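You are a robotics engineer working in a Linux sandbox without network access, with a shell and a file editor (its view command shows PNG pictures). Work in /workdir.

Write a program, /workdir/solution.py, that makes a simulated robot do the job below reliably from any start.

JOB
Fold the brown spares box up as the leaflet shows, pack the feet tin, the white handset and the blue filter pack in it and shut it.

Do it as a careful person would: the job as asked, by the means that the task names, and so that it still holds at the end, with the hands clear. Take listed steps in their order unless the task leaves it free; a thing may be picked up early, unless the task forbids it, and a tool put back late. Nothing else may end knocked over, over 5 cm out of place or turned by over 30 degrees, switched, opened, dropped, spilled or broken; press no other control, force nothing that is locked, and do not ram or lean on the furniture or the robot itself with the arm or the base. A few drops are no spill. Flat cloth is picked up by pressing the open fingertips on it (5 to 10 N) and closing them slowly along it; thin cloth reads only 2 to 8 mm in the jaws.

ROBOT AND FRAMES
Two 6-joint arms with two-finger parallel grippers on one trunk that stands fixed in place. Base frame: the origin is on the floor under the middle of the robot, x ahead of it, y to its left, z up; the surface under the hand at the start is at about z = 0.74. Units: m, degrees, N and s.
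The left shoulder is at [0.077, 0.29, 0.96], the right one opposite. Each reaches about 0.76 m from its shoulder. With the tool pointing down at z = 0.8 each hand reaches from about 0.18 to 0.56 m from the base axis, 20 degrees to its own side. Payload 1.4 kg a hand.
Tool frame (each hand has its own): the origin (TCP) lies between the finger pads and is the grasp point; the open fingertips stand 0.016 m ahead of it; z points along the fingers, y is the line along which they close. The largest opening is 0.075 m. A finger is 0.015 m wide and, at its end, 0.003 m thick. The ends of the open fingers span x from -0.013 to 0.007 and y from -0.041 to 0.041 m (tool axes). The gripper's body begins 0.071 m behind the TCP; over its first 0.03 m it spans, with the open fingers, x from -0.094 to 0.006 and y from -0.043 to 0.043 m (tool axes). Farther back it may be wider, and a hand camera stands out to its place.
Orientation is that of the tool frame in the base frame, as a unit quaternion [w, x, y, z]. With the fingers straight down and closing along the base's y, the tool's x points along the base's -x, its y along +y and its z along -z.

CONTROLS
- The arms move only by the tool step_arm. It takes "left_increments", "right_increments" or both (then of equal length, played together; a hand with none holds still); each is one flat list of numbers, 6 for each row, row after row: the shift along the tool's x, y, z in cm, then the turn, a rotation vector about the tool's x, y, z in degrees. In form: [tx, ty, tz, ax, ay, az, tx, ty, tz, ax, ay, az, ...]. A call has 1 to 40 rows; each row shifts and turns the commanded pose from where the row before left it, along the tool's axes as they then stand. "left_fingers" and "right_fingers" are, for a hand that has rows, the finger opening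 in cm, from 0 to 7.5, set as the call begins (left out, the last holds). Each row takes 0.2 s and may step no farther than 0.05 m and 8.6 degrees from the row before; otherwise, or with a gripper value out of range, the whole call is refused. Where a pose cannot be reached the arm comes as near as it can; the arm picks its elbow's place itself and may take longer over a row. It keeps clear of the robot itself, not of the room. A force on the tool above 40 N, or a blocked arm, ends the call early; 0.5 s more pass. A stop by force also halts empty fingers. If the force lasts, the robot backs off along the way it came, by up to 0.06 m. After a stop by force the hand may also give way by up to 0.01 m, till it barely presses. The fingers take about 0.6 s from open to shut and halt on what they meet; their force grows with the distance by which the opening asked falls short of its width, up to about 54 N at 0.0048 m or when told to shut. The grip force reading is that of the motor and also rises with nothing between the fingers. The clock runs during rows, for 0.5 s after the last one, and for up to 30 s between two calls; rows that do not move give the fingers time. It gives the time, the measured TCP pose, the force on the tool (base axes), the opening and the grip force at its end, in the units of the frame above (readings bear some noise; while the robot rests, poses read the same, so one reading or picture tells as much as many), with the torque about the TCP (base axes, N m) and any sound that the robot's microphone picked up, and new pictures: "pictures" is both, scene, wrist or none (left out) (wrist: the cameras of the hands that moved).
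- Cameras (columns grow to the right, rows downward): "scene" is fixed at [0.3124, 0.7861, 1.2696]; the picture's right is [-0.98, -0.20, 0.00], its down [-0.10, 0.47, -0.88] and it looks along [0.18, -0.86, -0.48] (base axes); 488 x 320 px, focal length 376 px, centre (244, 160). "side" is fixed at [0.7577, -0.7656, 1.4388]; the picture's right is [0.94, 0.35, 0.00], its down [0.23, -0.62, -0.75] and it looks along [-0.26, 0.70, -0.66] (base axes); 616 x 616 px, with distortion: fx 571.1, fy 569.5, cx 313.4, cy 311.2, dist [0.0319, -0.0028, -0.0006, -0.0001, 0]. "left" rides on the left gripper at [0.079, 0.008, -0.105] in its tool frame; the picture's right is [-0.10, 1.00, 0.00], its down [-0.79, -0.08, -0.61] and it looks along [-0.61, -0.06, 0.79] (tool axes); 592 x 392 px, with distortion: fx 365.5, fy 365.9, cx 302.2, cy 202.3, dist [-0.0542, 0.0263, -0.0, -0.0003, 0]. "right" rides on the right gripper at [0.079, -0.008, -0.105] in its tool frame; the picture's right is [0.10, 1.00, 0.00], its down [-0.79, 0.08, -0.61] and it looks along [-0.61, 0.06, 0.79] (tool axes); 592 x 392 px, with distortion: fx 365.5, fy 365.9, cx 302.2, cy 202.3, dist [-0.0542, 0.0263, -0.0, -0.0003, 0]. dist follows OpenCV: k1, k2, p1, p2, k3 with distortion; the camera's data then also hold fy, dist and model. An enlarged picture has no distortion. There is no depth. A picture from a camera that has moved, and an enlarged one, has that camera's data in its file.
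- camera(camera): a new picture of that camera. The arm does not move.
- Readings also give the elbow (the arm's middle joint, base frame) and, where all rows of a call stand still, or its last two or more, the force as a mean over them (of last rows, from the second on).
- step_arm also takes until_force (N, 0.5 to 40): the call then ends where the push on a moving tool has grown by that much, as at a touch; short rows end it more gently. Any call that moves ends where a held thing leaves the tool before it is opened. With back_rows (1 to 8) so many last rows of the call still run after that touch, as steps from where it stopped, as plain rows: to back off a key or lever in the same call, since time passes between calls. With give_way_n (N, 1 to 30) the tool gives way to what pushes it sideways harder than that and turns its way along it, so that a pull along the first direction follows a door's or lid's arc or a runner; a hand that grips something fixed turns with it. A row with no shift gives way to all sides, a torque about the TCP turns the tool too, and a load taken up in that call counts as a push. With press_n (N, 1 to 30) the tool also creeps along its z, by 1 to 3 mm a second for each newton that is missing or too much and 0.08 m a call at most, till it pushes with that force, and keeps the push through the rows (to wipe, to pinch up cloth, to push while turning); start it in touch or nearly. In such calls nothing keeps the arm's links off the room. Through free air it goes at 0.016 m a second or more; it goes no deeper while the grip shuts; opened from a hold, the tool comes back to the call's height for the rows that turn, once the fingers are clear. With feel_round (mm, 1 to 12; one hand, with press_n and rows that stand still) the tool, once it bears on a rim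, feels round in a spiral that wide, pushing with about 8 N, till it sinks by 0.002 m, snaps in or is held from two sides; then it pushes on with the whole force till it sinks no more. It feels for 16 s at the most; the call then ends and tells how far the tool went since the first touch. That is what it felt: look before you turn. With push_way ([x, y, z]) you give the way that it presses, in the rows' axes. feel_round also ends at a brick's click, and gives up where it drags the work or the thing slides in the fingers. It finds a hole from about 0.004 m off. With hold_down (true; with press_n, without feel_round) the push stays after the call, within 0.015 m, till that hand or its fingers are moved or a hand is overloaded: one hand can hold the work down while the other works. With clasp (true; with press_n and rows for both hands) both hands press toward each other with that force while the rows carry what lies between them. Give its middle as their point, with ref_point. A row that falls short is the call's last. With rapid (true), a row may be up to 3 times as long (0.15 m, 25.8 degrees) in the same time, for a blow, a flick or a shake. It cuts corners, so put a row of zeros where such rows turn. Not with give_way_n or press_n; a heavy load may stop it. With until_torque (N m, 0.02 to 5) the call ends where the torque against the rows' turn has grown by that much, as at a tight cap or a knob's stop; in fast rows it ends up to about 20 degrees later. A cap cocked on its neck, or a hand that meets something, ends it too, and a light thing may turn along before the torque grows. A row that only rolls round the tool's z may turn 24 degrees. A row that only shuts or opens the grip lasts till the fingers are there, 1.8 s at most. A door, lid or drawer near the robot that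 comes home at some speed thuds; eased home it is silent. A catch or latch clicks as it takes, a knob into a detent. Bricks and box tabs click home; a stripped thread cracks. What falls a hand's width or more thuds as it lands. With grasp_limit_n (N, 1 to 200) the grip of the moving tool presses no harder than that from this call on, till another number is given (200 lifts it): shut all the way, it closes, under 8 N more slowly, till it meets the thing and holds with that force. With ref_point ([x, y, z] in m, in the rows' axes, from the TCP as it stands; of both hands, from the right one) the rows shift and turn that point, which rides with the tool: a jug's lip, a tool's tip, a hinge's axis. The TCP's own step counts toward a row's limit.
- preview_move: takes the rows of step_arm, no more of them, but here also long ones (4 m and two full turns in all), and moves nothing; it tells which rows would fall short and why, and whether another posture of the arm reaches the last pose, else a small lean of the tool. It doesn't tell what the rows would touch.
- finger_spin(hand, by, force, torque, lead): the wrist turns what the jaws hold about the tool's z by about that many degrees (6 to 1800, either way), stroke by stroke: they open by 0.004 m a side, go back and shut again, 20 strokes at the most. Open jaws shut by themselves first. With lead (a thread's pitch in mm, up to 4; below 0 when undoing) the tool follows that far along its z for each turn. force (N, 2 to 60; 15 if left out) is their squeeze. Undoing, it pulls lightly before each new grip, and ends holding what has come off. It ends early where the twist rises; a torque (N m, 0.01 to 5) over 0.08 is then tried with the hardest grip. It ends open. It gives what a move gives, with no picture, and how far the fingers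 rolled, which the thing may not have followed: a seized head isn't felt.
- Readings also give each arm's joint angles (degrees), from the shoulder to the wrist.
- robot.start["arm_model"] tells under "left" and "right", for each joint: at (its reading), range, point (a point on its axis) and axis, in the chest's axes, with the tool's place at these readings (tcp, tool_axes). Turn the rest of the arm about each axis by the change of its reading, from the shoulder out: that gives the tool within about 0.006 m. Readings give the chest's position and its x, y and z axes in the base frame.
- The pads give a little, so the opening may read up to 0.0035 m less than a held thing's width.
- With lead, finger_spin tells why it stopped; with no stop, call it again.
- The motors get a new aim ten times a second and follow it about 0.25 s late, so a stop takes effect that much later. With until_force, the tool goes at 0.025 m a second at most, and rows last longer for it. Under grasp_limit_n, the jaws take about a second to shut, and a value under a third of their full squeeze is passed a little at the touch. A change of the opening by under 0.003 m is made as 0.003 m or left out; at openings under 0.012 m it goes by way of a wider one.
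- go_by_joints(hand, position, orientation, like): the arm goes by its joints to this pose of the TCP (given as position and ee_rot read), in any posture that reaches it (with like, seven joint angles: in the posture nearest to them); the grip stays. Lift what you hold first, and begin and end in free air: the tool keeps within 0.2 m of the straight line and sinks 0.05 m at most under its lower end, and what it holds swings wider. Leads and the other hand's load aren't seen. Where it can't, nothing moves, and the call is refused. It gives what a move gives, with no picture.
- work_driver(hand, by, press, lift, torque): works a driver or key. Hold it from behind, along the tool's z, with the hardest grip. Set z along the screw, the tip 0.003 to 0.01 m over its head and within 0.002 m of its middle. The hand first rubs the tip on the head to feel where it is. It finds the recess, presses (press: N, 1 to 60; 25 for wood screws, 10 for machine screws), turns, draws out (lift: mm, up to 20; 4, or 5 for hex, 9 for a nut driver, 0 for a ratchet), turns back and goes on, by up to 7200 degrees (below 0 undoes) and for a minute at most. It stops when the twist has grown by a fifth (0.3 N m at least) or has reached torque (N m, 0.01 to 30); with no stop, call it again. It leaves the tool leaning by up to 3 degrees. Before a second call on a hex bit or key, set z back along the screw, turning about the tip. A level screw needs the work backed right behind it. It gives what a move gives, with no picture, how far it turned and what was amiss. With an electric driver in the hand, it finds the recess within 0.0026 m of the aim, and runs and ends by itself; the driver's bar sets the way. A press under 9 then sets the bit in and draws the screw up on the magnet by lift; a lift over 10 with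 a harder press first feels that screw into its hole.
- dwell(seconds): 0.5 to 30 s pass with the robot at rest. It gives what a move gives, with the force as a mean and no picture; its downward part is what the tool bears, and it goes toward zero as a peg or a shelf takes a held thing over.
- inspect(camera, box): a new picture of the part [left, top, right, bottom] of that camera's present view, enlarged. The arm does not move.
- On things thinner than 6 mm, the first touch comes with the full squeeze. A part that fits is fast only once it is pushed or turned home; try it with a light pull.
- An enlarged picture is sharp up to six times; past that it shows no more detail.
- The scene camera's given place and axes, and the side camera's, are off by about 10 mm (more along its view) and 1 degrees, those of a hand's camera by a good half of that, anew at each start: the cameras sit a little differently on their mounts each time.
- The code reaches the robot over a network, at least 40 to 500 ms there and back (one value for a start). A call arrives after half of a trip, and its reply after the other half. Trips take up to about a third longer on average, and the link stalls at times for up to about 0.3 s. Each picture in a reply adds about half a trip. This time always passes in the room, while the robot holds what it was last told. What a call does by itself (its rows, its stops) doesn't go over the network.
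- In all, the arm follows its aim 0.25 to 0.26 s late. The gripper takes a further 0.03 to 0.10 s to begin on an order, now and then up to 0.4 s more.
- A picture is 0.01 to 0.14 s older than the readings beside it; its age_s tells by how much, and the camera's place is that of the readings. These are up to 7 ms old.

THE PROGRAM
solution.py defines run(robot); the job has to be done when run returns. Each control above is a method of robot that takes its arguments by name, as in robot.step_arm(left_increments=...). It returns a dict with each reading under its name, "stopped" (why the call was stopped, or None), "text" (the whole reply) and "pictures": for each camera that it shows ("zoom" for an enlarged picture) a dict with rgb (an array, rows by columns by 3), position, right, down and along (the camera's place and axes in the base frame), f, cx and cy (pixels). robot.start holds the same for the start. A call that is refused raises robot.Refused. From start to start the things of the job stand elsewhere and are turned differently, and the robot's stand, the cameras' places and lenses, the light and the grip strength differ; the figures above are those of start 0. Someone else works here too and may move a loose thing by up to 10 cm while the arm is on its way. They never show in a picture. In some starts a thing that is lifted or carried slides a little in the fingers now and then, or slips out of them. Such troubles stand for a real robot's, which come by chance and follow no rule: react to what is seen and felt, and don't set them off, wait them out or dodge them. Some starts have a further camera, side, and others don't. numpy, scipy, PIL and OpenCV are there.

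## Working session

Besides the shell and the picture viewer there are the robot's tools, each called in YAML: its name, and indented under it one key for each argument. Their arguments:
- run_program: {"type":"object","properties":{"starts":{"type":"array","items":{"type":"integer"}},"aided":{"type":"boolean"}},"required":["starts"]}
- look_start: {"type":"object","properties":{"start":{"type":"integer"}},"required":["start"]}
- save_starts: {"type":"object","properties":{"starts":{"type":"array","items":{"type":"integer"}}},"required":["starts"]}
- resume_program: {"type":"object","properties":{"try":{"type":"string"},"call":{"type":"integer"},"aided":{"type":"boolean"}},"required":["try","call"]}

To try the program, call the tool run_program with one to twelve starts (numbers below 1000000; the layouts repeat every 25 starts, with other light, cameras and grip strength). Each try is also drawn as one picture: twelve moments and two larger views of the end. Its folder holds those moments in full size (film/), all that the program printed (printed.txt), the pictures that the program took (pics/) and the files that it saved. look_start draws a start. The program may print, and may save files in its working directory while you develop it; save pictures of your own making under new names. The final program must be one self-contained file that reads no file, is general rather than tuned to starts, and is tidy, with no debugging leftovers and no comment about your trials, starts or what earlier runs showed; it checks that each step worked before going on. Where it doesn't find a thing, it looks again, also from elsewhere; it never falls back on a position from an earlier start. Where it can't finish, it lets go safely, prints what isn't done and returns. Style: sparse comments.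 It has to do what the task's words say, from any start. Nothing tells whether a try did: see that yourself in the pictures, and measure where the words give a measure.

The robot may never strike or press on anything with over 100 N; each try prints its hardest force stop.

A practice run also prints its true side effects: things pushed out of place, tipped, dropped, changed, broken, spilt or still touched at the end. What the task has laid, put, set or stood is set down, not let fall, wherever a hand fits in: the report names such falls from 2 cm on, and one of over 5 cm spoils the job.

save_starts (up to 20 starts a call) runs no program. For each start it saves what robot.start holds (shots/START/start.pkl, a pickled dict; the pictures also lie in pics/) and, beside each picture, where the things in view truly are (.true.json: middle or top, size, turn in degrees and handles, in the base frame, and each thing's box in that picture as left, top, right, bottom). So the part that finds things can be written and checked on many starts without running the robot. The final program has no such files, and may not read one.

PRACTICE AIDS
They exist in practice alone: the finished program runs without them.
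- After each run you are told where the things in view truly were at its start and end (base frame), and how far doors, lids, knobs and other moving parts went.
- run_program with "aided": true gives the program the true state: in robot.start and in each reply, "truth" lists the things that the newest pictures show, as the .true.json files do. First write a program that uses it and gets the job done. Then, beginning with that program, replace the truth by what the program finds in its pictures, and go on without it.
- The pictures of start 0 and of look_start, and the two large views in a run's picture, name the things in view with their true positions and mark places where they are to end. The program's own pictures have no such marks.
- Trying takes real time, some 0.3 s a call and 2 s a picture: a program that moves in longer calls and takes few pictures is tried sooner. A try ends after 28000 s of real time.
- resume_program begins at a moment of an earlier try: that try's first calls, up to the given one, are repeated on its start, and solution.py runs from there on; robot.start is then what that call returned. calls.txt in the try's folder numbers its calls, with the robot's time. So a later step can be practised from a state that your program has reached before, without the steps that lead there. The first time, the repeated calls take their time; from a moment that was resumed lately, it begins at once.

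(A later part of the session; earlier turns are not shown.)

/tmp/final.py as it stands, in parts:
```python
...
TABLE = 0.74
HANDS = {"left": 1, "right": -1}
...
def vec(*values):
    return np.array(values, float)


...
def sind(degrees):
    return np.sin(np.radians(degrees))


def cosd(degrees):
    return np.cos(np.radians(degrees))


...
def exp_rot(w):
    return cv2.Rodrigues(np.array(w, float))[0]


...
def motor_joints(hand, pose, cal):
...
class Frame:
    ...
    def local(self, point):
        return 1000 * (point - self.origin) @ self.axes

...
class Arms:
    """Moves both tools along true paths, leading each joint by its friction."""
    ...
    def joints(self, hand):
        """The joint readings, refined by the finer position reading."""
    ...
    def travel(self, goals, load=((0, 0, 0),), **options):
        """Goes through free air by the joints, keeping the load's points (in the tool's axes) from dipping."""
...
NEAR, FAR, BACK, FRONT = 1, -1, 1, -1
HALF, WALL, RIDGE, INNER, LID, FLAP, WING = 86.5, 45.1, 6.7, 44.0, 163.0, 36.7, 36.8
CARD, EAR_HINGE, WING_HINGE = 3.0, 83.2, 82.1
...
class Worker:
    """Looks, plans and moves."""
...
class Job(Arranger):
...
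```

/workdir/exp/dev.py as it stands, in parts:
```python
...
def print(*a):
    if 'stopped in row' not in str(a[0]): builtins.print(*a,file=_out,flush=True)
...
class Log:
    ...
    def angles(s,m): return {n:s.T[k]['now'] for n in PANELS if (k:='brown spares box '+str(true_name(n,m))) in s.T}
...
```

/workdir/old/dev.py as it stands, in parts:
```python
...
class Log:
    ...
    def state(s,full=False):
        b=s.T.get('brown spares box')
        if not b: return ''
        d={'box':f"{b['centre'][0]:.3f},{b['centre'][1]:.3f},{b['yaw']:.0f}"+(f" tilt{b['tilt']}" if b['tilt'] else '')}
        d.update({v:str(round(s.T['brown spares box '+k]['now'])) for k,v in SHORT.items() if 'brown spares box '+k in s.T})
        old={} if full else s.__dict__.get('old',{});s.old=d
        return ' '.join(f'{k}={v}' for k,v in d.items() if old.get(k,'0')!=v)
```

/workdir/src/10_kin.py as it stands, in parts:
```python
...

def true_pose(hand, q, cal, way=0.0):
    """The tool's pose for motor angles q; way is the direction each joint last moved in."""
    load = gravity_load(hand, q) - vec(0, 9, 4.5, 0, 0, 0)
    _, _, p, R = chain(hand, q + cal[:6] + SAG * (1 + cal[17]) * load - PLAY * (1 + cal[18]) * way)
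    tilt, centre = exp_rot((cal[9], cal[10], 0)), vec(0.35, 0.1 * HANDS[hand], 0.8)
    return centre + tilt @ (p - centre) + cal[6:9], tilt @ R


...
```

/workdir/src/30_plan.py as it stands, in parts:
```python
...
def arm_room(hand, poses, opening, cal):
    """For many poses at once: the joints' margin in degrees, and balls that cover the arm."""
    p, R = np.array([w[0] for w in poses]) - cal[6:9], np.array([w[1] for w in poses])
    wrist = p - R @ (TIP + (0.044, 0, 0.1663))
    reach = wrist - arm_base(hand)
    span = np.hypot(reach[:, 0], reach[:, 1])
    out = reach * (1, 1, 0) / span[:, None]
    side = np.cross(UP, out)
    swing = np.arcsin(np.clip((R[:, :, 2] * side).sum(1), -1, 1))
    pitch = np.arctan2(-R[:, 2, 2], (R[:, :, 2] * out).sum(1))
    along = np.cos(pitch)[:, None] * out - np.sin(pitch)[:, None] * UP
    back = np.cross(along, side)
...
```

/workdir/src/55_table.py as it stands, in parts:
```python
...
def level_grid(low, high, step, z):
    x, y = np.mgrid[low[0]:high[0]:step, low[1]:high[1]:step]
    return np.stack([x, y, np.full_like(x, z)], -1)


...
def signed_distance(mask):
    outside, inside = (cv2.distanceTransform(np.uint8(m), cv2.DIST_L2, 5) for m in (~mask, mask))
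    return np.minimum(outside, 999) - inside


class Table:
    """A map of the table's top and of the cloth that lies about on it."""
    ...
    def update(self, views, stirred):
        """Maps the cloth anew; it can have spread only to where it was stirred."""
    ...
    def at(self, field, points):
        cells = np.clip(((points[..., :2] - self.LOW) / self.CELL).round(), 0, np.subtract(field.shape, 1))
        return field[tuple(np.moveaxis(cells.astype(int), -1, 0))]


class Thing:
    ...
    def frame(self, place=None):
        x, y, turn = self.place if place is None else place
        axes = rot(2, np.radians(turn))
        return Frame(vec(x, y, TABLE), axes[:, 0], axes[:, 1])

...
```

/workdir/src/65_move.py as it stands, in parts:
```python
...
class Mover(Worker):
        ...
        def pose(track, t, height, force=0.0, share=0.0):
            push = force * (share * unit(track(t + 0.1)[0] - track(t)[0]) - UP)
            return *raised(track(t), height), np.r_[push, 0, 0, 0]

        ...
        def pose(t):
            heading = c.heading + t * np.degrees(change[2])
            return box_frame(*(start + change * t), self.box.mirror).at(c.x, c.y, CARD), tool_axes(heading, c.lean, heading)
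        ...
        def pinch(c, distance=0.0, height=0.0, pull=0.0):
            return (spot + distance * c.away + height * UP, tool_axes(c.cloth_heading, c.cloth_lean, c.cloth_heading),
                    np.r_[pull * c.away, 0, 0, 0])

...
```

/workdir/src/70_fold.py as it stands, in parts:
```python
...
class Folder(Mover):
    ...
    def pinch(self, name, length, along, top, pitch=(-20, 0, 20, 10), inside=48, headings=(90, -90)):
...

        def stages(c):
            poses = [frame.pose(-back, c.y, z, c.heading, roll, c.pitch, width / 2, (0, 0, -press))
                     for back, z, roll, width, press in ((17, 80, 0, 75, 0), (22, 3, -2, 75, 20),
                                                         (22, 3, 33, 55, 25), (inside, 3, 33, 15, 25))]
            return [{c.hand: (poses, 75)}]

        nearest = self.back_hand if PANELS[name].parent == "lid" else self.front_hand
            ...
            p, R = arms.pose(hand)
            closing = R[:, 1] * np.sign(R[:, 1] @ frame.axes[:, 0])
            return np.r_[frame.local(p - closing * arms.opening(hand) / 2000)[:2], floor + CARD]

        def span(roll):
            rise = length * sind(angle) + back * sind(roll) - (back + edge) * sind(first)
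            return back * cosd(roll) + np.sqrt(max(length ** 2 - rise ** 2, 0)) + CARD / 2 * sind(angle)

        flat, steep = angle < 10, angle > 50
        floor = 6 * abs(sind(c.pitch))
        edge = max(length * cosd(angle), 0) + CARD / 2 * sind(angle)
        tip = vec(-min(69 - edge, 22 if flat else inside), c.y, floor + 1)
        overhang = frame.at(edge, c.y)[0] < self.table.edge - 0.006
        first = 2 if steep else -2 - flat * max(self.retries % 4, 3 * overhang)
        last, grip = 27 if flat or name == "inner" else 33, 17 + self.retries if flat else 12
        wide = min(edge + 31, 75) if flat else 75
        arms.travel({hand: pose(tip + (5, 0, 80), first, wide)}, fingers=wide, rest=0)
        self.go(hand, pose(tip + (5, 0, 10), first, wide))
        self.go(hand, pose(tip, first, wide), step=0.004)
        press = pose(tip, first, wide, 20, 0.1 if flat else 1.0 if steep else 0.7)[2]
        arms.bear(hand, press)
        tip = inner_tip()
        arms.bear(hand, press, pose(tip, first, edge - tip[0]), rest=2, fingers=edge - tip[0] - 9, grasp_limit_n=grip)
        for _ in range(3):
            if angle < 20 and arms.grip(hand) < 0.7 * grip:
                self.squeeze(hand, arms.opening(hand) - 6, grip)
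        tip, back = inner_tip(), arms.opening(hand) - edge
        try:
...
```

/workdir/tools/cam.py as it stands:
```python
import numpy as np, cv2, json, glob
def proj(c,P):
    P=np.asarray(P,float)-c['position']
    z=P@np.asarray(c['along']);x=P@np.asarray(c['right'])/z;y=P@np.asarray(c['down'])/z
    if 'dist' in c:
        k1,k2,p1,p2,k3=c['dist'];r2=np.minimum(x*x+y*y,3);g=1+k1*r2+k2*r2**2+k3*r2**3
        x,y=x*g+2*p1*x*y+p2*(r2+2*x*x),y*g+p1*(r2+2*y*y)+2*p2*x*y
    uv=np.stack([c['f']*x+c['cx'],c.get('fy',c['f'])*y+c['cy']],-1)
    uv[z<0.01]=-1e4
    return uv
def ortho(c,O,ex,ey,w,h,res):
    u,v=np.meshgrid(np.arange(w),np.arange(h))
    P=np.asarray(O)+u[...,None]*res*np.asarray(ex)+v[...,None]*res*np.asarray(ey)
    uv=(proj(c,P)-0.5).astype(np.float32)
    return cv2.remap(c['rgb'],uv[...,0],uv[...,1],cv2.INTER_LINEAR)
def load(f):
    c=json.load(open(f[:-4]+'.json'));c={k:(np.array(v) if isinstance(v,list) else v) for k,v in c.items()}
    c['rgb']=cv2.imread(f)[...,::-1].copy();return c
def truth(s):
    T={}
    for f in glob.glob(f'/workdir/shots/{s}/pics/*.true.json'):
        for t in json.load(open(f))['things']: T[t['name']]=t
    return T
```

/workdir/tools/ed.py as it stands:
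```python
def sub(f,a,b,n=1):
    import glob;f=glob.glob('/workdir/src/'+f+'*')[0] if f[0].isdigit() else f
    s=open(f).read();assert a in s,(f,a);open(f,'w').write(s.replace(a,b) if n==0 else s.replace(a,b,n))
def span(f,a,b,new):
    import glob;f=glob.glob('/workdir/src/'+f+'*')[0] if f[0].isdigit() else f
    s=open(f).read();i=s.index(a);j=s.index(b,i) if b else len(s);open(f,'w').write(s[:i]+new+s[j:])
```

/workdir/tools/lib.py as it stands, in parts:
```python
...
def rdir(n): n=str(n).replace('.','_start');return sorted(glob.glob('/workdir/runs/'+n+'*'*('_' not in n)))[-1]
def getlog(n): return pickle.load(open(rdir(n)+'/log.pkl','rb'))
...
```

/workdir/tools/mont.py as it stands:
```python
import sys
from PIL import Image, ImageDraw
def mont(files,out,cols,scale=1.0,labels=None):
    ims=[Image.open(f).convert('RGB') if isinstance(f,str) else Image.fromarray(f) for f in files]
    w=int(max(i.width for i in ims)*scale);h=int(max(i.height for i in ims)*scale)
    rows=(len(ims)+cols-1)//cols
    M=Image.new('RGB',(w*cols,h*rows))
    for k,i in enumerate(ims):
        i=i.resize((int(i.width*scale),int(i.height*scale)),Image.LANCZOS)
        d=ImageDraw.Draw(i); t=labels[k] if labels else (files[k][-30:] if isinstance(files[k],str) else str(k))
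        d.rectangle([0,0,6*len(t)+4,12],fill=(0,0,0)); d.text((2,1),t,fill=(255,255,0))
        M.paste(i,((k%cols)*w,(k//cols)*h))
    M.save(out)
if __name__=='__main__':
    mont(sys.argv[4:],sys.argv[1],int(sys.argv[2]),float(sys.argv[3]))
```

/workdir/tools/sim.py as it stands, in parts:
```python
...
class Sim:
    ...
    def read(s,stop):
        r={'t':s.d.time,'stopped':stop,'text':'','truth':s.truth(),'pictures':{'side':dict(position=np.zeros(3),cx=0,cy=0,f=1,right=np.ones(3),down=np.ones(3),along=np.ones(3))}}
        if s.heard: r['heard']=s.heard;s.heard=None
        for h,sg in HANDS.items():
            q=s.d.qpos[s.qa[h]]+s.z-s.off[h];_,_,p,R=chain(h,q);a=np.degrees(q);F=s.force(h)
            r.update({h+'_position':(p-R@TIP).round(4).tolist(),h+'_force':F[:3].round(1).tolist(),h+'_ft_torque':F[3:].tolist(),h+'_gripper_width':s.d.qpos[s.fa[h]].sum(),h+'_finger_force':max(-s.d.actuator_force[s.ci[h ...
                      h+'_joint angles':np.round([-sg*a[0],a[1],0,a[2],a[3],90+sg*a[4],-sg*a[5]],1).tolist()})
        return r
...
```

```bash
cd /workdir; sed -n 5,75p runs/069_start128/out.txt | cut -c1-150; echo; sed -n 7,36p runs/069_start153/out.txt | cut -c1-150; cat > tools/state.py <<'EOF'
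exec(open('/workdir/tools/lib.py').read())
import zlib,traceback
def job(run,mark):
    m=pickle.loads(zlib.decompress(pickle.load(open(rdir(run)+'/marks.pkl','rb'))[mark]));log=getlog(run)
    class R:
        start=log[m['call']][2];Refused=KeyError
        def step_arm(s,**k): return dict(s.start,stopped=None)
        def go_by_joints(s,**k): return s.start
        def preview_move(s,**k): return dict(text='')
    J=Job(R());J.arms.__dict__.update(m['arms']);J.box.__dict__.update(m['box']);J.__dict__.update({k:v for k,v in m['job'].items() if k in('rng','retries','wariness','balances')})
    t=J.table=Table.__new__(Table);t.points=level_grid(t.LOW,t.HIGH,t.CELL,TABLE);t.edge,top,t.cloth=m['table'];t.inland=t.CELL*signed_distance(~top);t.update([],False)
    for th,p in zip(J.things,m['things']): th.place=p
    return J
EOF
cat > /tmp/t5.py <<'EOF'
exec(open('/workdir/tools/state.py').read())
J=job('069.153',63)
L=Arms.lead
def lead(s,h,pose,push):
    q=motor_joints(h,pose,s.cal[h]);print(np.degrees(q).round(),J.box.frame.local(pose[0]).round())
    return L(s,h,pose,push)
Arms.lead=lead
print(np.degrees(J.arms.joints('left')))
try: J.pinch(("side", FAR), WALL, (-40, 0, 40, 3), 135)
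except Hindered: print(traceback.format_exc()[-900:])
log=getlog('069.134')
for i,(n,k,r) in enumerate(log):
    if n=='preview_move' and 'fall short' in r['text']: print(i,r['text'][:420])
EOF
OMP_NUM_THREADS=1 python3 /tmp/t5.py | tail -42
```

```text
  plan slide left y=-30 x=25 heading=0 lean=0 room=32
  plan slide right y=230 x=25 heading=0 lean=0 room=40
15 slide 374,68,-88.0 > at=371,64,-87.0   
  plan pinch left 90 y=-7 pitch=-2 room=20
  26 pinch l [-98. -13.   6.] w75 [ 4. -3.  0.] at=372,64,-87.1
  27 pinch l [-102.   -9.    2.] w75 [-5.  2.  1.] 
  30 pinch l [-92. -10.  21.] w56 [ 2. -0. 25.] at=374,65,-87.1 sF=7
  31 pinch l [-97.  -8.  17.] w62 [ 2. -0. 22.] 
  32 pinch l [-101.   -9.   12.] w69 [ 2. -1. 20.] 
  33 pinch l [-104.   -9.    5.] w74 [ 3. -2. 11.] 
  34 pinch l [-107.   -6.   83.] w75 [ 1.  0. -1.] 
24 raising > at=375,64,-87.2 sF=7   
  plan pinch left 90 y=-10 pitch=-2 room=20
  43 pinch l [-110.   -8.    7.] w75 [ 4. -1.  1.] at=374,65,-87.1
  44 pinch l [-107.  -10.    2.] w75 [-4.  1.  1.] 
  47 pinch l [-106.  -11.    6.] w56 [-2.  1. 20.] at=379,65,-87.4 sF=8
  48 pinch l [-105.  -10.   20.] w48 [-0. -1. 24.] at=377,65,-87.3 sF=42
  49 pinch l [-111.   -8.   17.] w56 [ 3. -0. 21.] sF=18
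  50 pinch l [-115.   -9.   12.] w66 [ 2. -0. 19.] 
  51 pinch l [-111.  -16.   -3.] w75 [ 3. -2.  7.] 
  52 pinch l [-117.   -9.   63.] w75 [ 2. -2. -0.] at=377,65,-87.1
41 raising > at=377,64,-87.4 sF=17   agree 0.76/4
  plan pinch left 90 y=-9 pitch=-1 room=20
  66 pinch l [-101.   -8.    9.] w75 [-0.  1.  2.] at=377,65,-87.1
  67 pinch l [-97. -10.   2.] w75 [-4.  3.  0.] 
  70 pinch l [-90. -10.  25.] w57 [ 1. -2. 24.] at=378,65,-87.4 sF=62
  71 pinch l [-99.  -7.  20.] w62 [ 3. -1. 22.] at=372,63,-87.1 sF=28
  72 pinch l [-104.   -7.   14.] w68 [ 2. -2. 21.] 
  73 pinch l [-108.   -7.    6.] w75 [ 1. -1.  9.] 
  74 pinch l [-104.   -8.   82.] w75 [ 0.  0. -1.] 
64 raising > at=372,62,-87.2 sF=27   
  plan pinch left 90 y=-10 pitch=-2 room=20
  83 pinch l [-93. -17.  11.] w75 [ 3. -2.  3.] at=374,61,-87.7 back=2 sF=12
  84 pinch l [-96. -14.   6.] w75 [-3.  1.  2.] at=377,61,-88.4 sF=9
  87 pinch l [-94. -16.  16.] w50 [ 0. -0. 26.] at=376,61,-88.3 front=1 back=0 sF=12 wF=1
  88 pinch l [-90. -15.  20.] w43 [ 1. -1. 26.] at=376,61,-88.4 front=0
  89 pinch l [-88. -14.  18.] w35 [ 1. -1. 27.] 
  90 pinch l [-85. -14.  16.] w26 [ 2. -1. 26.] at=377,60,-88.4
  91 pinch l [-82. -13.  14.] w18 [ 2. -1. 24.] at=378,60,-88.4
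  92 pinch l [-92. -12.  15.] w36 [ 3. -1. 21.] 
  93 pinch l [-101.  -13.   12.] w55 [ 2. -2. 20.] 
  94 pinch l [-110.  -13.    4.] w75 [ 3. -2. 10.] 
  95 pinch l [-110.  -14.   83.] w75 [ 0.  0. -1.] 
81 raising > at=378,59,-88.5 sF=11   
  plan slide left y=-30 x=25 heading=0 lean=0 room=63
  plan slide right y=230 x=25 heading=0 lean=0 room=66
102 slide 370,68,-88.0 > at=369,69,-88.1   
  plan pinch left 90 y=0.66 pitch=-2 room=20
  113 pinch l [-100.   -0.    7.] w75 [-0. -0.  0.] at=369,70,-88.0
  114 pinch l [-100.    0.    2.] w75 [-3.  2. -0.] 
  117 pinch l [-91.   1.  24.] w54 [ 1. -1. 25.] at=370,69,-88.1 sF=64
  118 pinch l [-98.   2.  20.] w61 [ 3. -2. 21.] at=368,69,-88.0 sF=30
  119 pinch l [-103.    2.   14.] w67 [ 2.  0. 19.] 
  120 pinch l [-107.    2.    6.] w75 [ 2. -1. 10.] 
  121 pinch l [-106.    2.   83.] w75 [ 1.  0. -2.] at=368,69,-88.1
111 raising > at=368,68,-88.1 sF=29   
  plan pinch left 90 y=-0.024 pitch=-2 room=20
  130 pinch l [-99.   0.  10.] w75 [-1. -0.  0.] 
  131 pinch l [-97.  -1.   2.] w75 [-3.  2. -0.] 
  134 pinch l [-89.  -2.  16.] w53 [-0. -0. 25.] at=370,69,-88.1 sF=66
  135 pinch l [-86.  -1.  21.] w43 [ 0. -1. 26.] sF=88
  136 pinch l [-83.  -0.  18.] w34 [ 0. -2. 23.] sF=100
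  137 pinch l [-81.  -0.  17.] w27 [-1. -2. 24.] sF=108
  138 pinch l [-79.  -0.  15.] w19 [-1. -2. 23.] sF=117
  139 pinch l [-89.   1.  16.] w38 [ 2. -2. 20.] sF=84
  140 pinch l [-98.   1.  13.] w56 [ 2. -0. 20.] sF=61
  141 pinch l [-107.    1.    6.] w74 [ 2. -1. 10.] 
  142 pinch l [-104.    1.   81.] w74 [ 0.  0. -1.] 
128 raising > at=370,68,-88.2 sF=62   
  plan slide left y=-30 x=25 heading=0 lean=0 room=48
  plan slide right y=230 x=25 heading=0 lean=0 room=66

15 slide 374,68,-88.0 > at=370,65,-86.6   
  plan pinch left 90 y=-6 pitch=-2 room=21
  26 pinch l [-104.   -7.    5.] w75 [ 1. -0.  1.] 
  27 pinch l [-103.   -7.    1.] w75 [-5.  3.  1.] 
  30 pinch l [-97.  -7.  20.] w55 [ 0. -1. 23.] at=372,64,-87.1 sF=22
  31 pinch l [-102.   -7.   17.] w61 [ 2. -2. 20.] sF=16
  32 pinch l [-105.   -7.   12.] w68 [ 1. -1. 20.] 
  33 pinch l [-110.   -7.    5.] w75 [ 2. -1.  9.] at=372,64,-87.2
  34 pinch l [-108.   -6.   81.] w75 [ 0. -0. -1.] 
24 raising > at=373,65,-86.8 sF=12   
  plan pinch left 90 y=-8 pitch=-2 room=21
  43 pinch l [-94. -15.   8.] w75 [ 4. -2.  1.] at=375,65,-88.2 back=1 sF=6
  44 pinch l [-97. -12.   4.] w75 [-4.  2.  2.] at=380,65,-89.7 back=2
  47 pinch l [-102.  -15.    7.] w59 [-1.  2. 21.] at=379,65,-89.7 front=1 back=0 sF=0
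  48 pinch l [-101.  -15.    6.] w54 [-0.  1. 21.] 
  49 pinch l [-101.  -15.    6.] w50 [-2.  2. 22.] 
  50 pinch l [-96. -12.  19.] w41 [ 1. -0. 26.] sF=8
  51 pinch l [-103.  -11.   17.] w51 [ 4. -1. 21.] 
  52 pinch l [-109.  -12.   12.] w63 [ 3. -1. 21.] 
  53 pinch l [-112.  -15.    2.] w75 [ 3. -1.  9.] 
  54 pinch l [-118.  -11.   84.] w75 [-1.  1. -0.] 
41 raising > at=380,65,-89.3 sF=7   agree 0.87/8
  plan pinch left 90 y=-19 pitch=-2 room=21
raising a side: a pose is out of the left hand's reach
63 raising > at=379,66,-89.3   
  plan pinch left 90 y=-18 pitch=-2 room=20
raising a side: a pose is out of the left hand's reach
67 raising > at=380,65,-89.3   
  plan pinch left 90 y=-19 pitch=-2 room=21
  73 pinch l [-99. -23.   3.] w75 [ 1. -0.  2.] at=379,65,-89.7
[-11.55   6.72 105.22  72.4   -0.26  31.41]
[-14.  14.  97.  74.  -0.  34.] [  36. -185.  193.]
[-15.  21.  88.  77.  -0.  38.] [   8. -170.  194.]
[-17.  27.  80.  79.  -0.  40.] [ -16. -152.  187.]
[-19.  34.  70.  81.  -0.  44.] [ -41. -134.  181.]
[-21.  41.  63.  83.  -1.  47.] [ -59. -114.  168.]
[-23.  48.  53.  86.  -1.  50.] [-77. -94. 156.]
[-25.  54.  46.  87.  -1.  53.] [-88. -75. 138.]
[-27.  62.  36.  90.  -1.  56.] [-99. -55. 121.]
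[-29.  67.  29.  92.  -1.  59.] [-103.  -37.  100.]
[-30.  75.  18.  95.  -1.  62.] [-107.  -19.   79.]
", FAR), WALL, (-40, 0, 40, 3), 135)
         ~~~~~~~^^^^^^^^^^^^^^^^^^^^^^^^^^^^^^^^^^^^^^^^^^^
  File "/workdir/src/70_fold.py", line 51, in pinch
    arms.travel({hand: pose(tip + (5, 0, 80), first, wide)}, fingers=wide, rest=0)
    ~~~~~~~~~~~^^^^^^^^^^^^^^^^^^^^^^^^^^^^^^^^^^^^^^^^^^^^^^^^^^^^^^^^^^^^^^^^^^^
  File "/workdir/src/20_motion.py", line 146, in travel
    self.move(paths, step=0.04, turn=8, **options)
    ~~~~~~~~~^^^^^^^^^^^^^^^^^^^^^^^^^^^^^^^^^^^^^
  File "/workdir/src/20_motion.py", line 169, in move
    commands[h].append(self.lead(h, between(last[h], to[h], t), push))
                       ~~~~~~~~~^^^^^^^^^^^^^^^^^^^^^^^^^^^^^^^^^^^^^
  File "/tmp/t5.py", line 6, in lead
    return L(s,h,pose,push)
  File "/workdir/src/20_motion.py", line 112, in lead
    raise Hindered(f"a pose is out of the {hand} hand's reach")
Hindered: a pose is out of the left hand's reach
```

```bash
cd /workdir; cat > /tmp/t6.py <<'EOF'
exec(open('/workdir/tools/state.py').read())
log=getlog('069.134')
for i in range(222,244):
    n,k,r=log[i];h='left'
    print(i,n,{a:(len(b)//6 if isinstance(b,list) and len(b)>7 else b) for a,b in k.items() if a not in('position','orientation','like')},np.round(r.get(h+'_position',[0]),3),r.get(h+'_gripper_width'),r.get(h+'_joint angles'),(r.get('stopped') or '')[:60],[ (a,b) for a,b in r.items() if 'reach' in a],r['text'][:300] if n=='preview_move' else '')
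EOF
OMP_NUM_THREADS=1 python3 /tmp/t6.py | cut -c1-420
```

```text
222 step_arm {'left_increments': 7, 'pictures': 'wrist', 'left_fingers': 7.5} [0.53 0.35 0.89] 0.0751 [-6.0, 56.5, 0.0, 40.4, 76.5, 91.8, 1.0]  [] 
223 step_arm {'left_increments': 7, 'pictures': 'wrist', 'left_fingers': 7.5} [0.55 0.33 0.85] 0.0751 [-3.6, 47.5, 0.0, 66.4, 50.1, 96.3, 19.8]  [] 
224 step_arm {'left_increments': 6, 'pictures': 'wrist'} [0.58 0.35 0.8 ] 0.0751 [-5.4, 61.7, 0.0, 52.3, 49.8, 96.1, 18.3]  [] 
225 step_arm {'left_increments': 7} [0.59 0.35 0.77] 0.0751 [-5.4, 64.6, 0.0, 54.3, 44.2, 96.1, 18.3]  [] 
226 step_arm {'left_increments': 6, 'grasp_limit_n': 20, 'left_fingers': 0.0} [0.59 0.35 0.76] 0.0539 [-5.5, 64.6, 0.0, 54.4, 44.2, 96.0, 18.0]  [] 
227 step_arm {'left_increments': 8} [0.58 0.35 0.83] 0.0539 [-5.5, 60.7, 0.0, 46.8, 56.7, 96.0, 18.0]  [] 
228 preview_move {'left_increments': 18} [0] None None  [('every row is in reach', '')] every row is in reach
229 step_arm {'left_increments': 18} [0.57 0.19 0.84] 0.0539 [12.3, 62.0, 0.0, 42.1, 70.6, 77.1, -76.1]  [] 
230 step_arm {'left_increments': 6} [0.57 0.19 0.78] 0.0539 [12.3, 64.4, 0.0, 50.2, 60.4, 76.9, -76.4]  [] 
231 step_arm {'left_increments': 5} [0.57 0.19 0.78] 0.0539 [12.3, 63.9, 0.0, 51.5, 59.1, 76.9, -76.4]  [] 
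232 step_arm {'left_increments': 8} [0.56 0.19 0.83] 0.0539 [12.3, 62.1, 0.0, 43.1, 70.3, 76.7, -76.5]  [] 
233 preview_move {'left_increments': 17} [0] None None  [('every row is in reach', '')] every row is in reach
234 step_arm {'left_increments': 17} [0.58 0.35 0.83] 0.0539 [-5.5, 60.5, 0.0, 46.8, 56.8, 96.2, 17.8]  [] 
235 step_arm {'left_increments': 7} [0.59 0.35 0.77] 0.0539 [-5.5, 64.0, 0.0, 53.3, 46.3, 96.2, 18.4]  [] 
236 step_arm {'left_increments': 5} [0.59 0.35 0.76] 0.0539 [-5.5, 64.9, 0.0, 53.9, 44.7, 96.2, 18.5]  [] 
237 step_arm {'left_increments': 4, 'left_fingers': 6.5} [0.59 0.35 0.77] 0.0647 [-5.4, 64.8, 0.0, 53.6, 44.6, 96.1, 18.4]  [] 
238 step_arm {'left_increments': 9} [0.59 0.35 0.87] 0.0647 [-5.4, 59.9, 0.0, 40.0, 62.2, 96.2, 18.2]  [] 
239 step_arm {'left_increments': 18, 'right_increments': 18, 'pictures': 'wrist', 'left_fingers': 7.5, 'right_fingers': 7.5} [0.41 0.23 0.95] 0.0748 [19.4, 19.4, 0.0, 89.1, 70.1, 91.5, -75.2]  [] 
240 step_arm {'left_increments': 8, 'right_increments': 8, 'pictures': 'wrist', 'left_fingers': 7.5, 'right_fingers': 7.5} [0.37 0.32 0.95] 0.0748 [4.8, 11.6, 0.0, 98.8, 68.1, 91.8, -54.8]  [] 
241 go_by_joints {'hand': 'left'} [0.37 0.32 0.95] 0.0748 [4.8, 11.6, 0.0, 98.9, 68.0, 91.8, -54.7]  [] 
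242 go_by_joints {'hand': 'right'} [0.37 0.32 0.95] 0.0748 [4.7, 11.6, 0.0, 98.9, 68.0, 91.8, -54.7]  [] 
243 step_arm {'right_increments': 5} [0.37 0.32 0.95] 0.0748 [4.7, 11.6, 0.0, 99.0, 68.0, 91.8, -54.7]  [] 
```

```bash
cd /workdir; cat > /tmp/e.py <<'EOF'
exec(open('/workdir/tools/ed.py').read())
sub('30',"""    p, R = np.array([w[0] for w in poses]) - cal[6:9], np.array([w[1] for w in poses])
""","""    tilt, centre = base_tilt(hand, cal)
    p = centre + (np.array([w[0] for w in poses]) - cal[6:9] - centre) @ tilt
    R = tilt.T @ np.array([w[1] for w in poses])
""")
sub('10',"""    tilt, centre = exp_rot((cal[9], cal[10], 0)), vec(0.35, 0.1 * HANDS[hand], 0.8)
""","""    tilt, centre = base_tilt(hand, cal)
""")
sub('10',"""def true_pose(""","""def base_tilt(hand, cal):
    return exp_rot((cal[9], cal[10], 0)), vec(0.35, 0.1 * HANDS[hand], 0.8)


def true_pose(""")
sub('70',"""
        def stages(c):
            poses = [frame.pose(-back, c.y, z, c.heading, roll, c.pitch, width / 2, (0, 0, -press))
                     for back, z, roll, width, press in ((17, 80, 0, 75, 0), (22, 3, -2, 75, 20),
                                                         (22, 3, 33, 55, 25), (inside, 3, 33, 15, 25))]
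""","""        flat, steep = angle < 10, angle > 50
        edge = max(length * cosd(angle), 0) + CARD / 2 * sind(angle)
        inset, wide = min(69 - edge, 22 if flat else inside), min(edge + 31, 75) if flat else 75
        overhang = frame.at(edge, along[1])[0] < self.table.edge - 0.006
        first = 2 if steep else -2 - flat * max(self.retries % 4, 3 * overhang)
        last, grip = 27 if flat or name == "inner" else 33, 17 + self.retries if flat else 12

        def stages(c):
            poses = [frame.pose(-back, c.y, z, c.heading, roll, c.pitch, width / 2, (0, 0, -press))
                     for back, z, roll, width, press in ((inset - 5, 80, first, wide, 0), (inset, 3, first, wide, 20),
                                                         (22, 3, 33, 55, 25), (inside, 3, 33, 15, 25))]
""")
span('70',"""        flat, steep = angle < 10, angle > 50
        floor =""","        arms.travel({hand: pose(tip + (5, 0, 80)","""        floor = 6 * abs(sind(c.pitch))
        tip = vec(-inset, c.y, floor + 1)
""")
EOF
python3 /tmp/e.py; sed -n 14,56p src/70_fold.py; cat > /tmp/t7.py <<'EOF'
import sys
SRC=sys.argv[1]
src=open('/workdir/tools/state.py').read().replace("exec(open('/workdir/tools/lib.py').read())","exec(open('/workdir/tools/lib.py').read().replace('/workdir/src/','/workdir/'+SRC+'/'))")
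exec(src)
P=Worker.plan
def plan(s,*a,**k):
    c=P(s,*a,**k);print(c.hand[0],c.heading,'y%.0f p%.0f room%.0f'%(c.y,c.pitch,c.room),end=' ');return c
Worker.plan=plan
L=Arms.lead
def lead(s,h,pose,push):
    Q.append(np.degrees(motor_joints(h,pose,s.cal[h])));return L(s,h,pose,push)
Arms.lead=lead
class Stop(Exception): pass
def bear(*a,**k): raise Stop
Arms.bear=bear
for run,mark,name in (('069.153',63,('side',FAR)),('069.128',81,('side',FAR)),('069.128',158,('side',NEAR)),('069.134',24,('side',FAR)),('067.85','creased',('wing',FAR)),('067.85','creased',('wing',NEAR)),('061.32','front',('wing',FAR)),('061.32','front',('wing',NEAR)),('061.32','front','flap'),('061.32','ears','inner'),('067.85','ears','inner')):
  print(run,name,end=': ')
  for retries,angle in ((0,0),(3,0),(1,27),(2,60)):
    J=job(run,mark);J.retries=retries;J.box.angles[name]=angle;Q=[]
    a={'side':(WALL,(-40,0,40,3),135),'wing':(WING,(200,226,252,3),170),'f':(FLAP,(-20,0,20,3),95,(-20,0,20,10),30),'i':(INNER + RIDGE / 2, (-13, -12, -11, 3), 75, (14, 15, 16, 1), 20, [90])}[name[0]]
    try: J.pinch(name,*a)
    except Stop: pass
    except Hindered as e: print('HINDERED',end=' ')
    if Q: Q=np.array(Q[-8:]);print('el%.0f wr%.0f'%(Q[:,2].min(),Q[:,3].max()),end=' | ')
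  print()
EOF
(OMP_NUM_THREADS=1 python3 /tmp/t7.py old/src_068 > /tmp/o1.txt 2>&1 &  OMP_NUM_THREADS=1 python3 /tmp/t7.py src > /tmp/o2.txt 2>&1; wait); paste -d'\n' /tmp/o1.txt /tmp/o2.txt | cut -c1-220
```

```text
    def pinch(self, name, length, along, top, pitch=(-20, 0, 20, 10), inside=48, headings=(90, -90)):
        """One fingertip presses just inside a crease while the other lifts the panel by its edge."""
        arms, frame, angle = self.arms, self.crease_frame(name), self.box.angles[name]
        if name == "inner":
            frame, angle = frame.sub(-RIDGE / 2, 0, (1, 0), (0, 1)), angle + self.box.angles["ridge"]
        flat, steep = angle < 10, angle > 50
        edge = max(length * cosd(angle), 0) + CARD / 2 * sind(angle)
        inset, wide = min(69 - edge, 22 if flat else inside), min(edge + 31, 75) if flat else 75
        overhang = frame.at(edge, along[1])[0] < self.table.edge - 0.006
        first = 2 if steep else -2 - flat * max(self.retries % 4, 3 * overhang)
        last, grip = 27 if flat or name == "inner" else 33, 17 + self.retries if flat else 12

        def stages(c):
            poses = [frame.pose(-back, c.y, z, c.heading, roll, c.pitch, width / 2, (0, 0, -press))
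                     for back, z, roll, width, press in ((inset - 5, 80, first, wide, 0), (inset, 3, first, wide, 20),
                                                         (22, 3, 33, 55, 25), (inside, 3, 33, 15, 25))]
            return [{c.hand: (poses, 75)}]

        nearest = self.back_hand if PANELS[name].parent == "lid" else self.front_hand
        c = self.plan(stages, hand={nearest: 0, other(nearest): 1}, heading=dict.fromkeys(headings, 0),
                      y=along, pitch=pitch)
        hand = c.hand

        def pose(tip, roll, width, press=0.0, share=1.0):
            return frame.pose(*tip, c.heading, roll, c.pitch, width / 2, (0, 0, -press), share)

        def inner_tip():
            p, R = arms.pose(hand)
            closing = R[:, 1] * np.sign(R[:, 1] @ frame.axes[:, 0])
            return np.r_[frame.local(p - closing * arms.opening(hand) / 2000)[:2], floor + CARD]

        def span(roll):
            rise = length * sind(angle) + back * sind(roll) - (back + edge) * sind(first)
            return back * cosd(roll) + np.sqrt(max(length ** 2 - rise ** 2, 0)) + CARD / 2 * sind(angle)

        floor = 6 * abs(sind(c.pitch))
        tip = vec(-inset, c.y, floor + 1)
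        arms.travel({hand: pose(tip + (5, 0, 80), first, wide)}, fingers=wide, rest=0)
        self.go(hand, pose(tip + (5, 0, 10), first, wide))
        self.go(hand, pose(tip, first, wide), step=0.004)
        press = pose(tip, first, wide, 20, 0.1 if flat else 1.0 if steep else 0.7)[2]
        arms.bear(hand, press)
        tip = inner_tip()
069.153 ('side', -1): l 90 y-19 p-2 room21 el30 wr88 | l 90 y-19 p-2 room21 HINDERED el26 wr94 | l 90 y-19 p-2 room21 el37 wr84 | l 90 y-19 p-2 room21 el58 wr71 | 
069.153 ('side', -1): l 90 y-23 p1 room19 el41 wr81 | l -90 y-40 p4 room19 el65 wr71 | l 90 y-20 p0 room20 el43 wr80 | l 90 y1 p-2 room21 el51 wr75 | 
069.128 ('side', -1): l 90 y-10 p-2 room20 el31 wr87 | l 90 y-10 p-2 room20 HINDERED el26 wr94 | l 90 y-10 p-2 room20 el37 wr84 | l 90 y-10 p-2 room20 el57 wr72 | 
069.128 ('side', -1): l 90 y-28 p-1 room20 el44 wr80 | l 90 y-37 p2 room18 el44 wr81 | l 90 y-25 p-2 room20 el45 wr80 | l 90 y0 p-2 room21 el53 wr74 | 
069.128 ('side', 1): l 90 y-23 p7 room14 el113 wr46 | l 90 y-23 p7 room14 el116 wr43 | l 90 y-23 p7 room14 el112 wr46 | l 90 y-23 p7 room14 el106 wr52 | 
069.128 ('side', 1): l 90 y-32 p7 room13 el115 wr46 | l 90 y-19 p7 room9 el115 wr43 | l 90 y-14 p8 room11 el112 wr46 | l 90 y-14 p8 room11 el105 wr51 | 
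069.134 ('side', -1): l 90 y-16 p-1 room25 el33 wr80 | l 90 y-16 p-1 room25 el18 wr90 | l 90 y-16 p-1 room25 el39 wr77 | l 90 y-16 p-1 room25 el60 wr65 | 
069.134 ('side', -1): l 90 y-27 p0 room24 el41 wr76 | l -90 y-36 p5 room22 el62 wr67 | l 90 y-19 p-1 room25 el41 wr76 | l 90 y-0 p-1 room25 el55 wr67 | 
067.85 ('wing', -1): l -90 y226 p1 room25 el40 wr80 | l -90 y226 p1 room25 el25 wr90 | l -90 y226 p1 room25 el47 wr76 | l -90 y226 p1 room25 el63 wr67 | 
067.85 ('wing', -1): l -90 y235 p1 room25 el43 wr78 | l -90 y235 p-5 room21 el41 wr80 | l -90 y226 p1 room25 el47 wr77 | l -90 y226 p1 room25 el63 wr67 | 
067.85 ('wing', 1): l -90 y231 p-7 room20 el114 wr46 | l -90 y231 p-7 room20 el117 wr43 | l -90 y231 p-7 room20 el113 wr47 | l -90 y231 p-7 room20 el107 wr51 | 
067.85 ('wing', 1): l -90 y232 p-7 room19 el114 wr46 | l -90 y232 p-7 room19 el117 wr43 | l -90 y230 p-7 room19 el113 wr47 | l -90 y236 p-6 room19 el108 wr52 | 
061.32 ('wing', -1): r -90 y226 p2 room22 el48 wr73 | r -90 y226 p2 room22 el39 wr80 | r -90 y226 p2 room22 el54 wr70 | r -90 y226 p2 room22 el68 wr63 | 
061.32 ('wing', -1): r -90 y226 p2 room22 el49 wr73 | r -90 y227 p2 room22 el40 wr79 | r -90 y226 p2 room22 el55 wr70 | r -90 y226 p2 room22 el68 wr62 | 
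061.32 ('wing', 1): r -90 y228 p2 room22 el112 wr48 | r -90 y228 p2 room22 el114 wr45 | r -90 y228 p2 room22 el111 wr48 | r -90 y228 p2 room22 el105 wr53 | 
061.32 ('wing', 1): r -90 y232 p2 room20 el113 wr47 | r -90 y232 p2 room20 el115 wr45 | r -90 y235 p2 room21 el112 wr48 | r -90 y231 p2 room20 el106 wr52 | 
061.32 flap: r 90 y0 p-2 room22 el92 wr55 | r 90 y0 p-2 room22 el93 wr54 | r 90 y0 p-2 room22 el92 wr55 | r 90 y0 p-2 room22 el91 wr56 | 
061.32 flap: r 90 y-1 p-1 room21 el94 wr53 | r 90 y-1 p-1 room21 el95 wr52 | r 90 y-1 p-1 room21 el94 wr53 | r 90 y-1 p-1 room21 el92 wr55 | 
061.32 inner: l 90 y-12 p15 room8 el114 wr35 | l 90 y-12 p15 room8 el115 wr34 | l 90 y-12 p15 room8 el114 wr35 | l 90 y-12 p15 room8 el114 wr36 | 
061.32 inner: l 90 y-12 p15 room8 el114 wr35 | l 90 y-12 p15 room8 el115 wr34 | l 90 y-12 p15 room8 el114 wr35 | l 90 y-12 p15 room8 el114 wr35 | 
067.85 inner: r 90 y-12 p15 room15 el119 wr31 | r 90 y-12 p15 room15 el119 wr30 | r 90 y-12 p15 room15 el119 wr31 | r 90 y-12 p15 room15 el118 wr32 | 
067.85 inner: r 90 y-12 p15 room15 el119 wr31 | r 90 y-12 p15 room15 el119 wr30 | r 90 y-12 p15 room15 el119 wr31 | r 90 y-12 p15 room15 el118 wr32 | 
```

```bash
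cd /workdir; ls; ls old | tail -20; wc -l src/*.py; diff -rq src old/src_068
```

```text
__pycache__
exp
old
pics
runs
shots
solution.py
src
start0
tools
view
10_kin.py
20_motion.py
30_plan.py
b2.py
b3.py
b4.py
dev.py
e3.py
e4.py
solution_062.py
solution_068.py
src_057
src_059
src_060
src_061
src_062
src_063b
src_067
src_068
src_ctx5
   209 src/10_kin.py
   174 src/20_motion.py
   138 src/30_plan.py
   114 src/40_box.py
   270 src/50_sight.py
   201 src/55_table.py
   223 src/60_work.py
   207 src/65_move.py
   368 src/70_fold.py
   160 src/75_order.py
   111 src/80_job.py
    17 src/90_run.py
  2192 total
Files src/10_kin.py and old/src_068/10_kin.py differ
Files src/30_plan.py and old/src_068/30_plan.py differ
Files src/50_sight.py and old/src_068/50_sight.py differ
Files src/55_table.py and old/src_068/55_table.py differ
Files src/65_move.py and old/src_068/65_move.py differ
Files src/70_fold.py and old/src_068/70_fold.py differ
Files src/75_order.py and old/src_068/75_order.py differ
```

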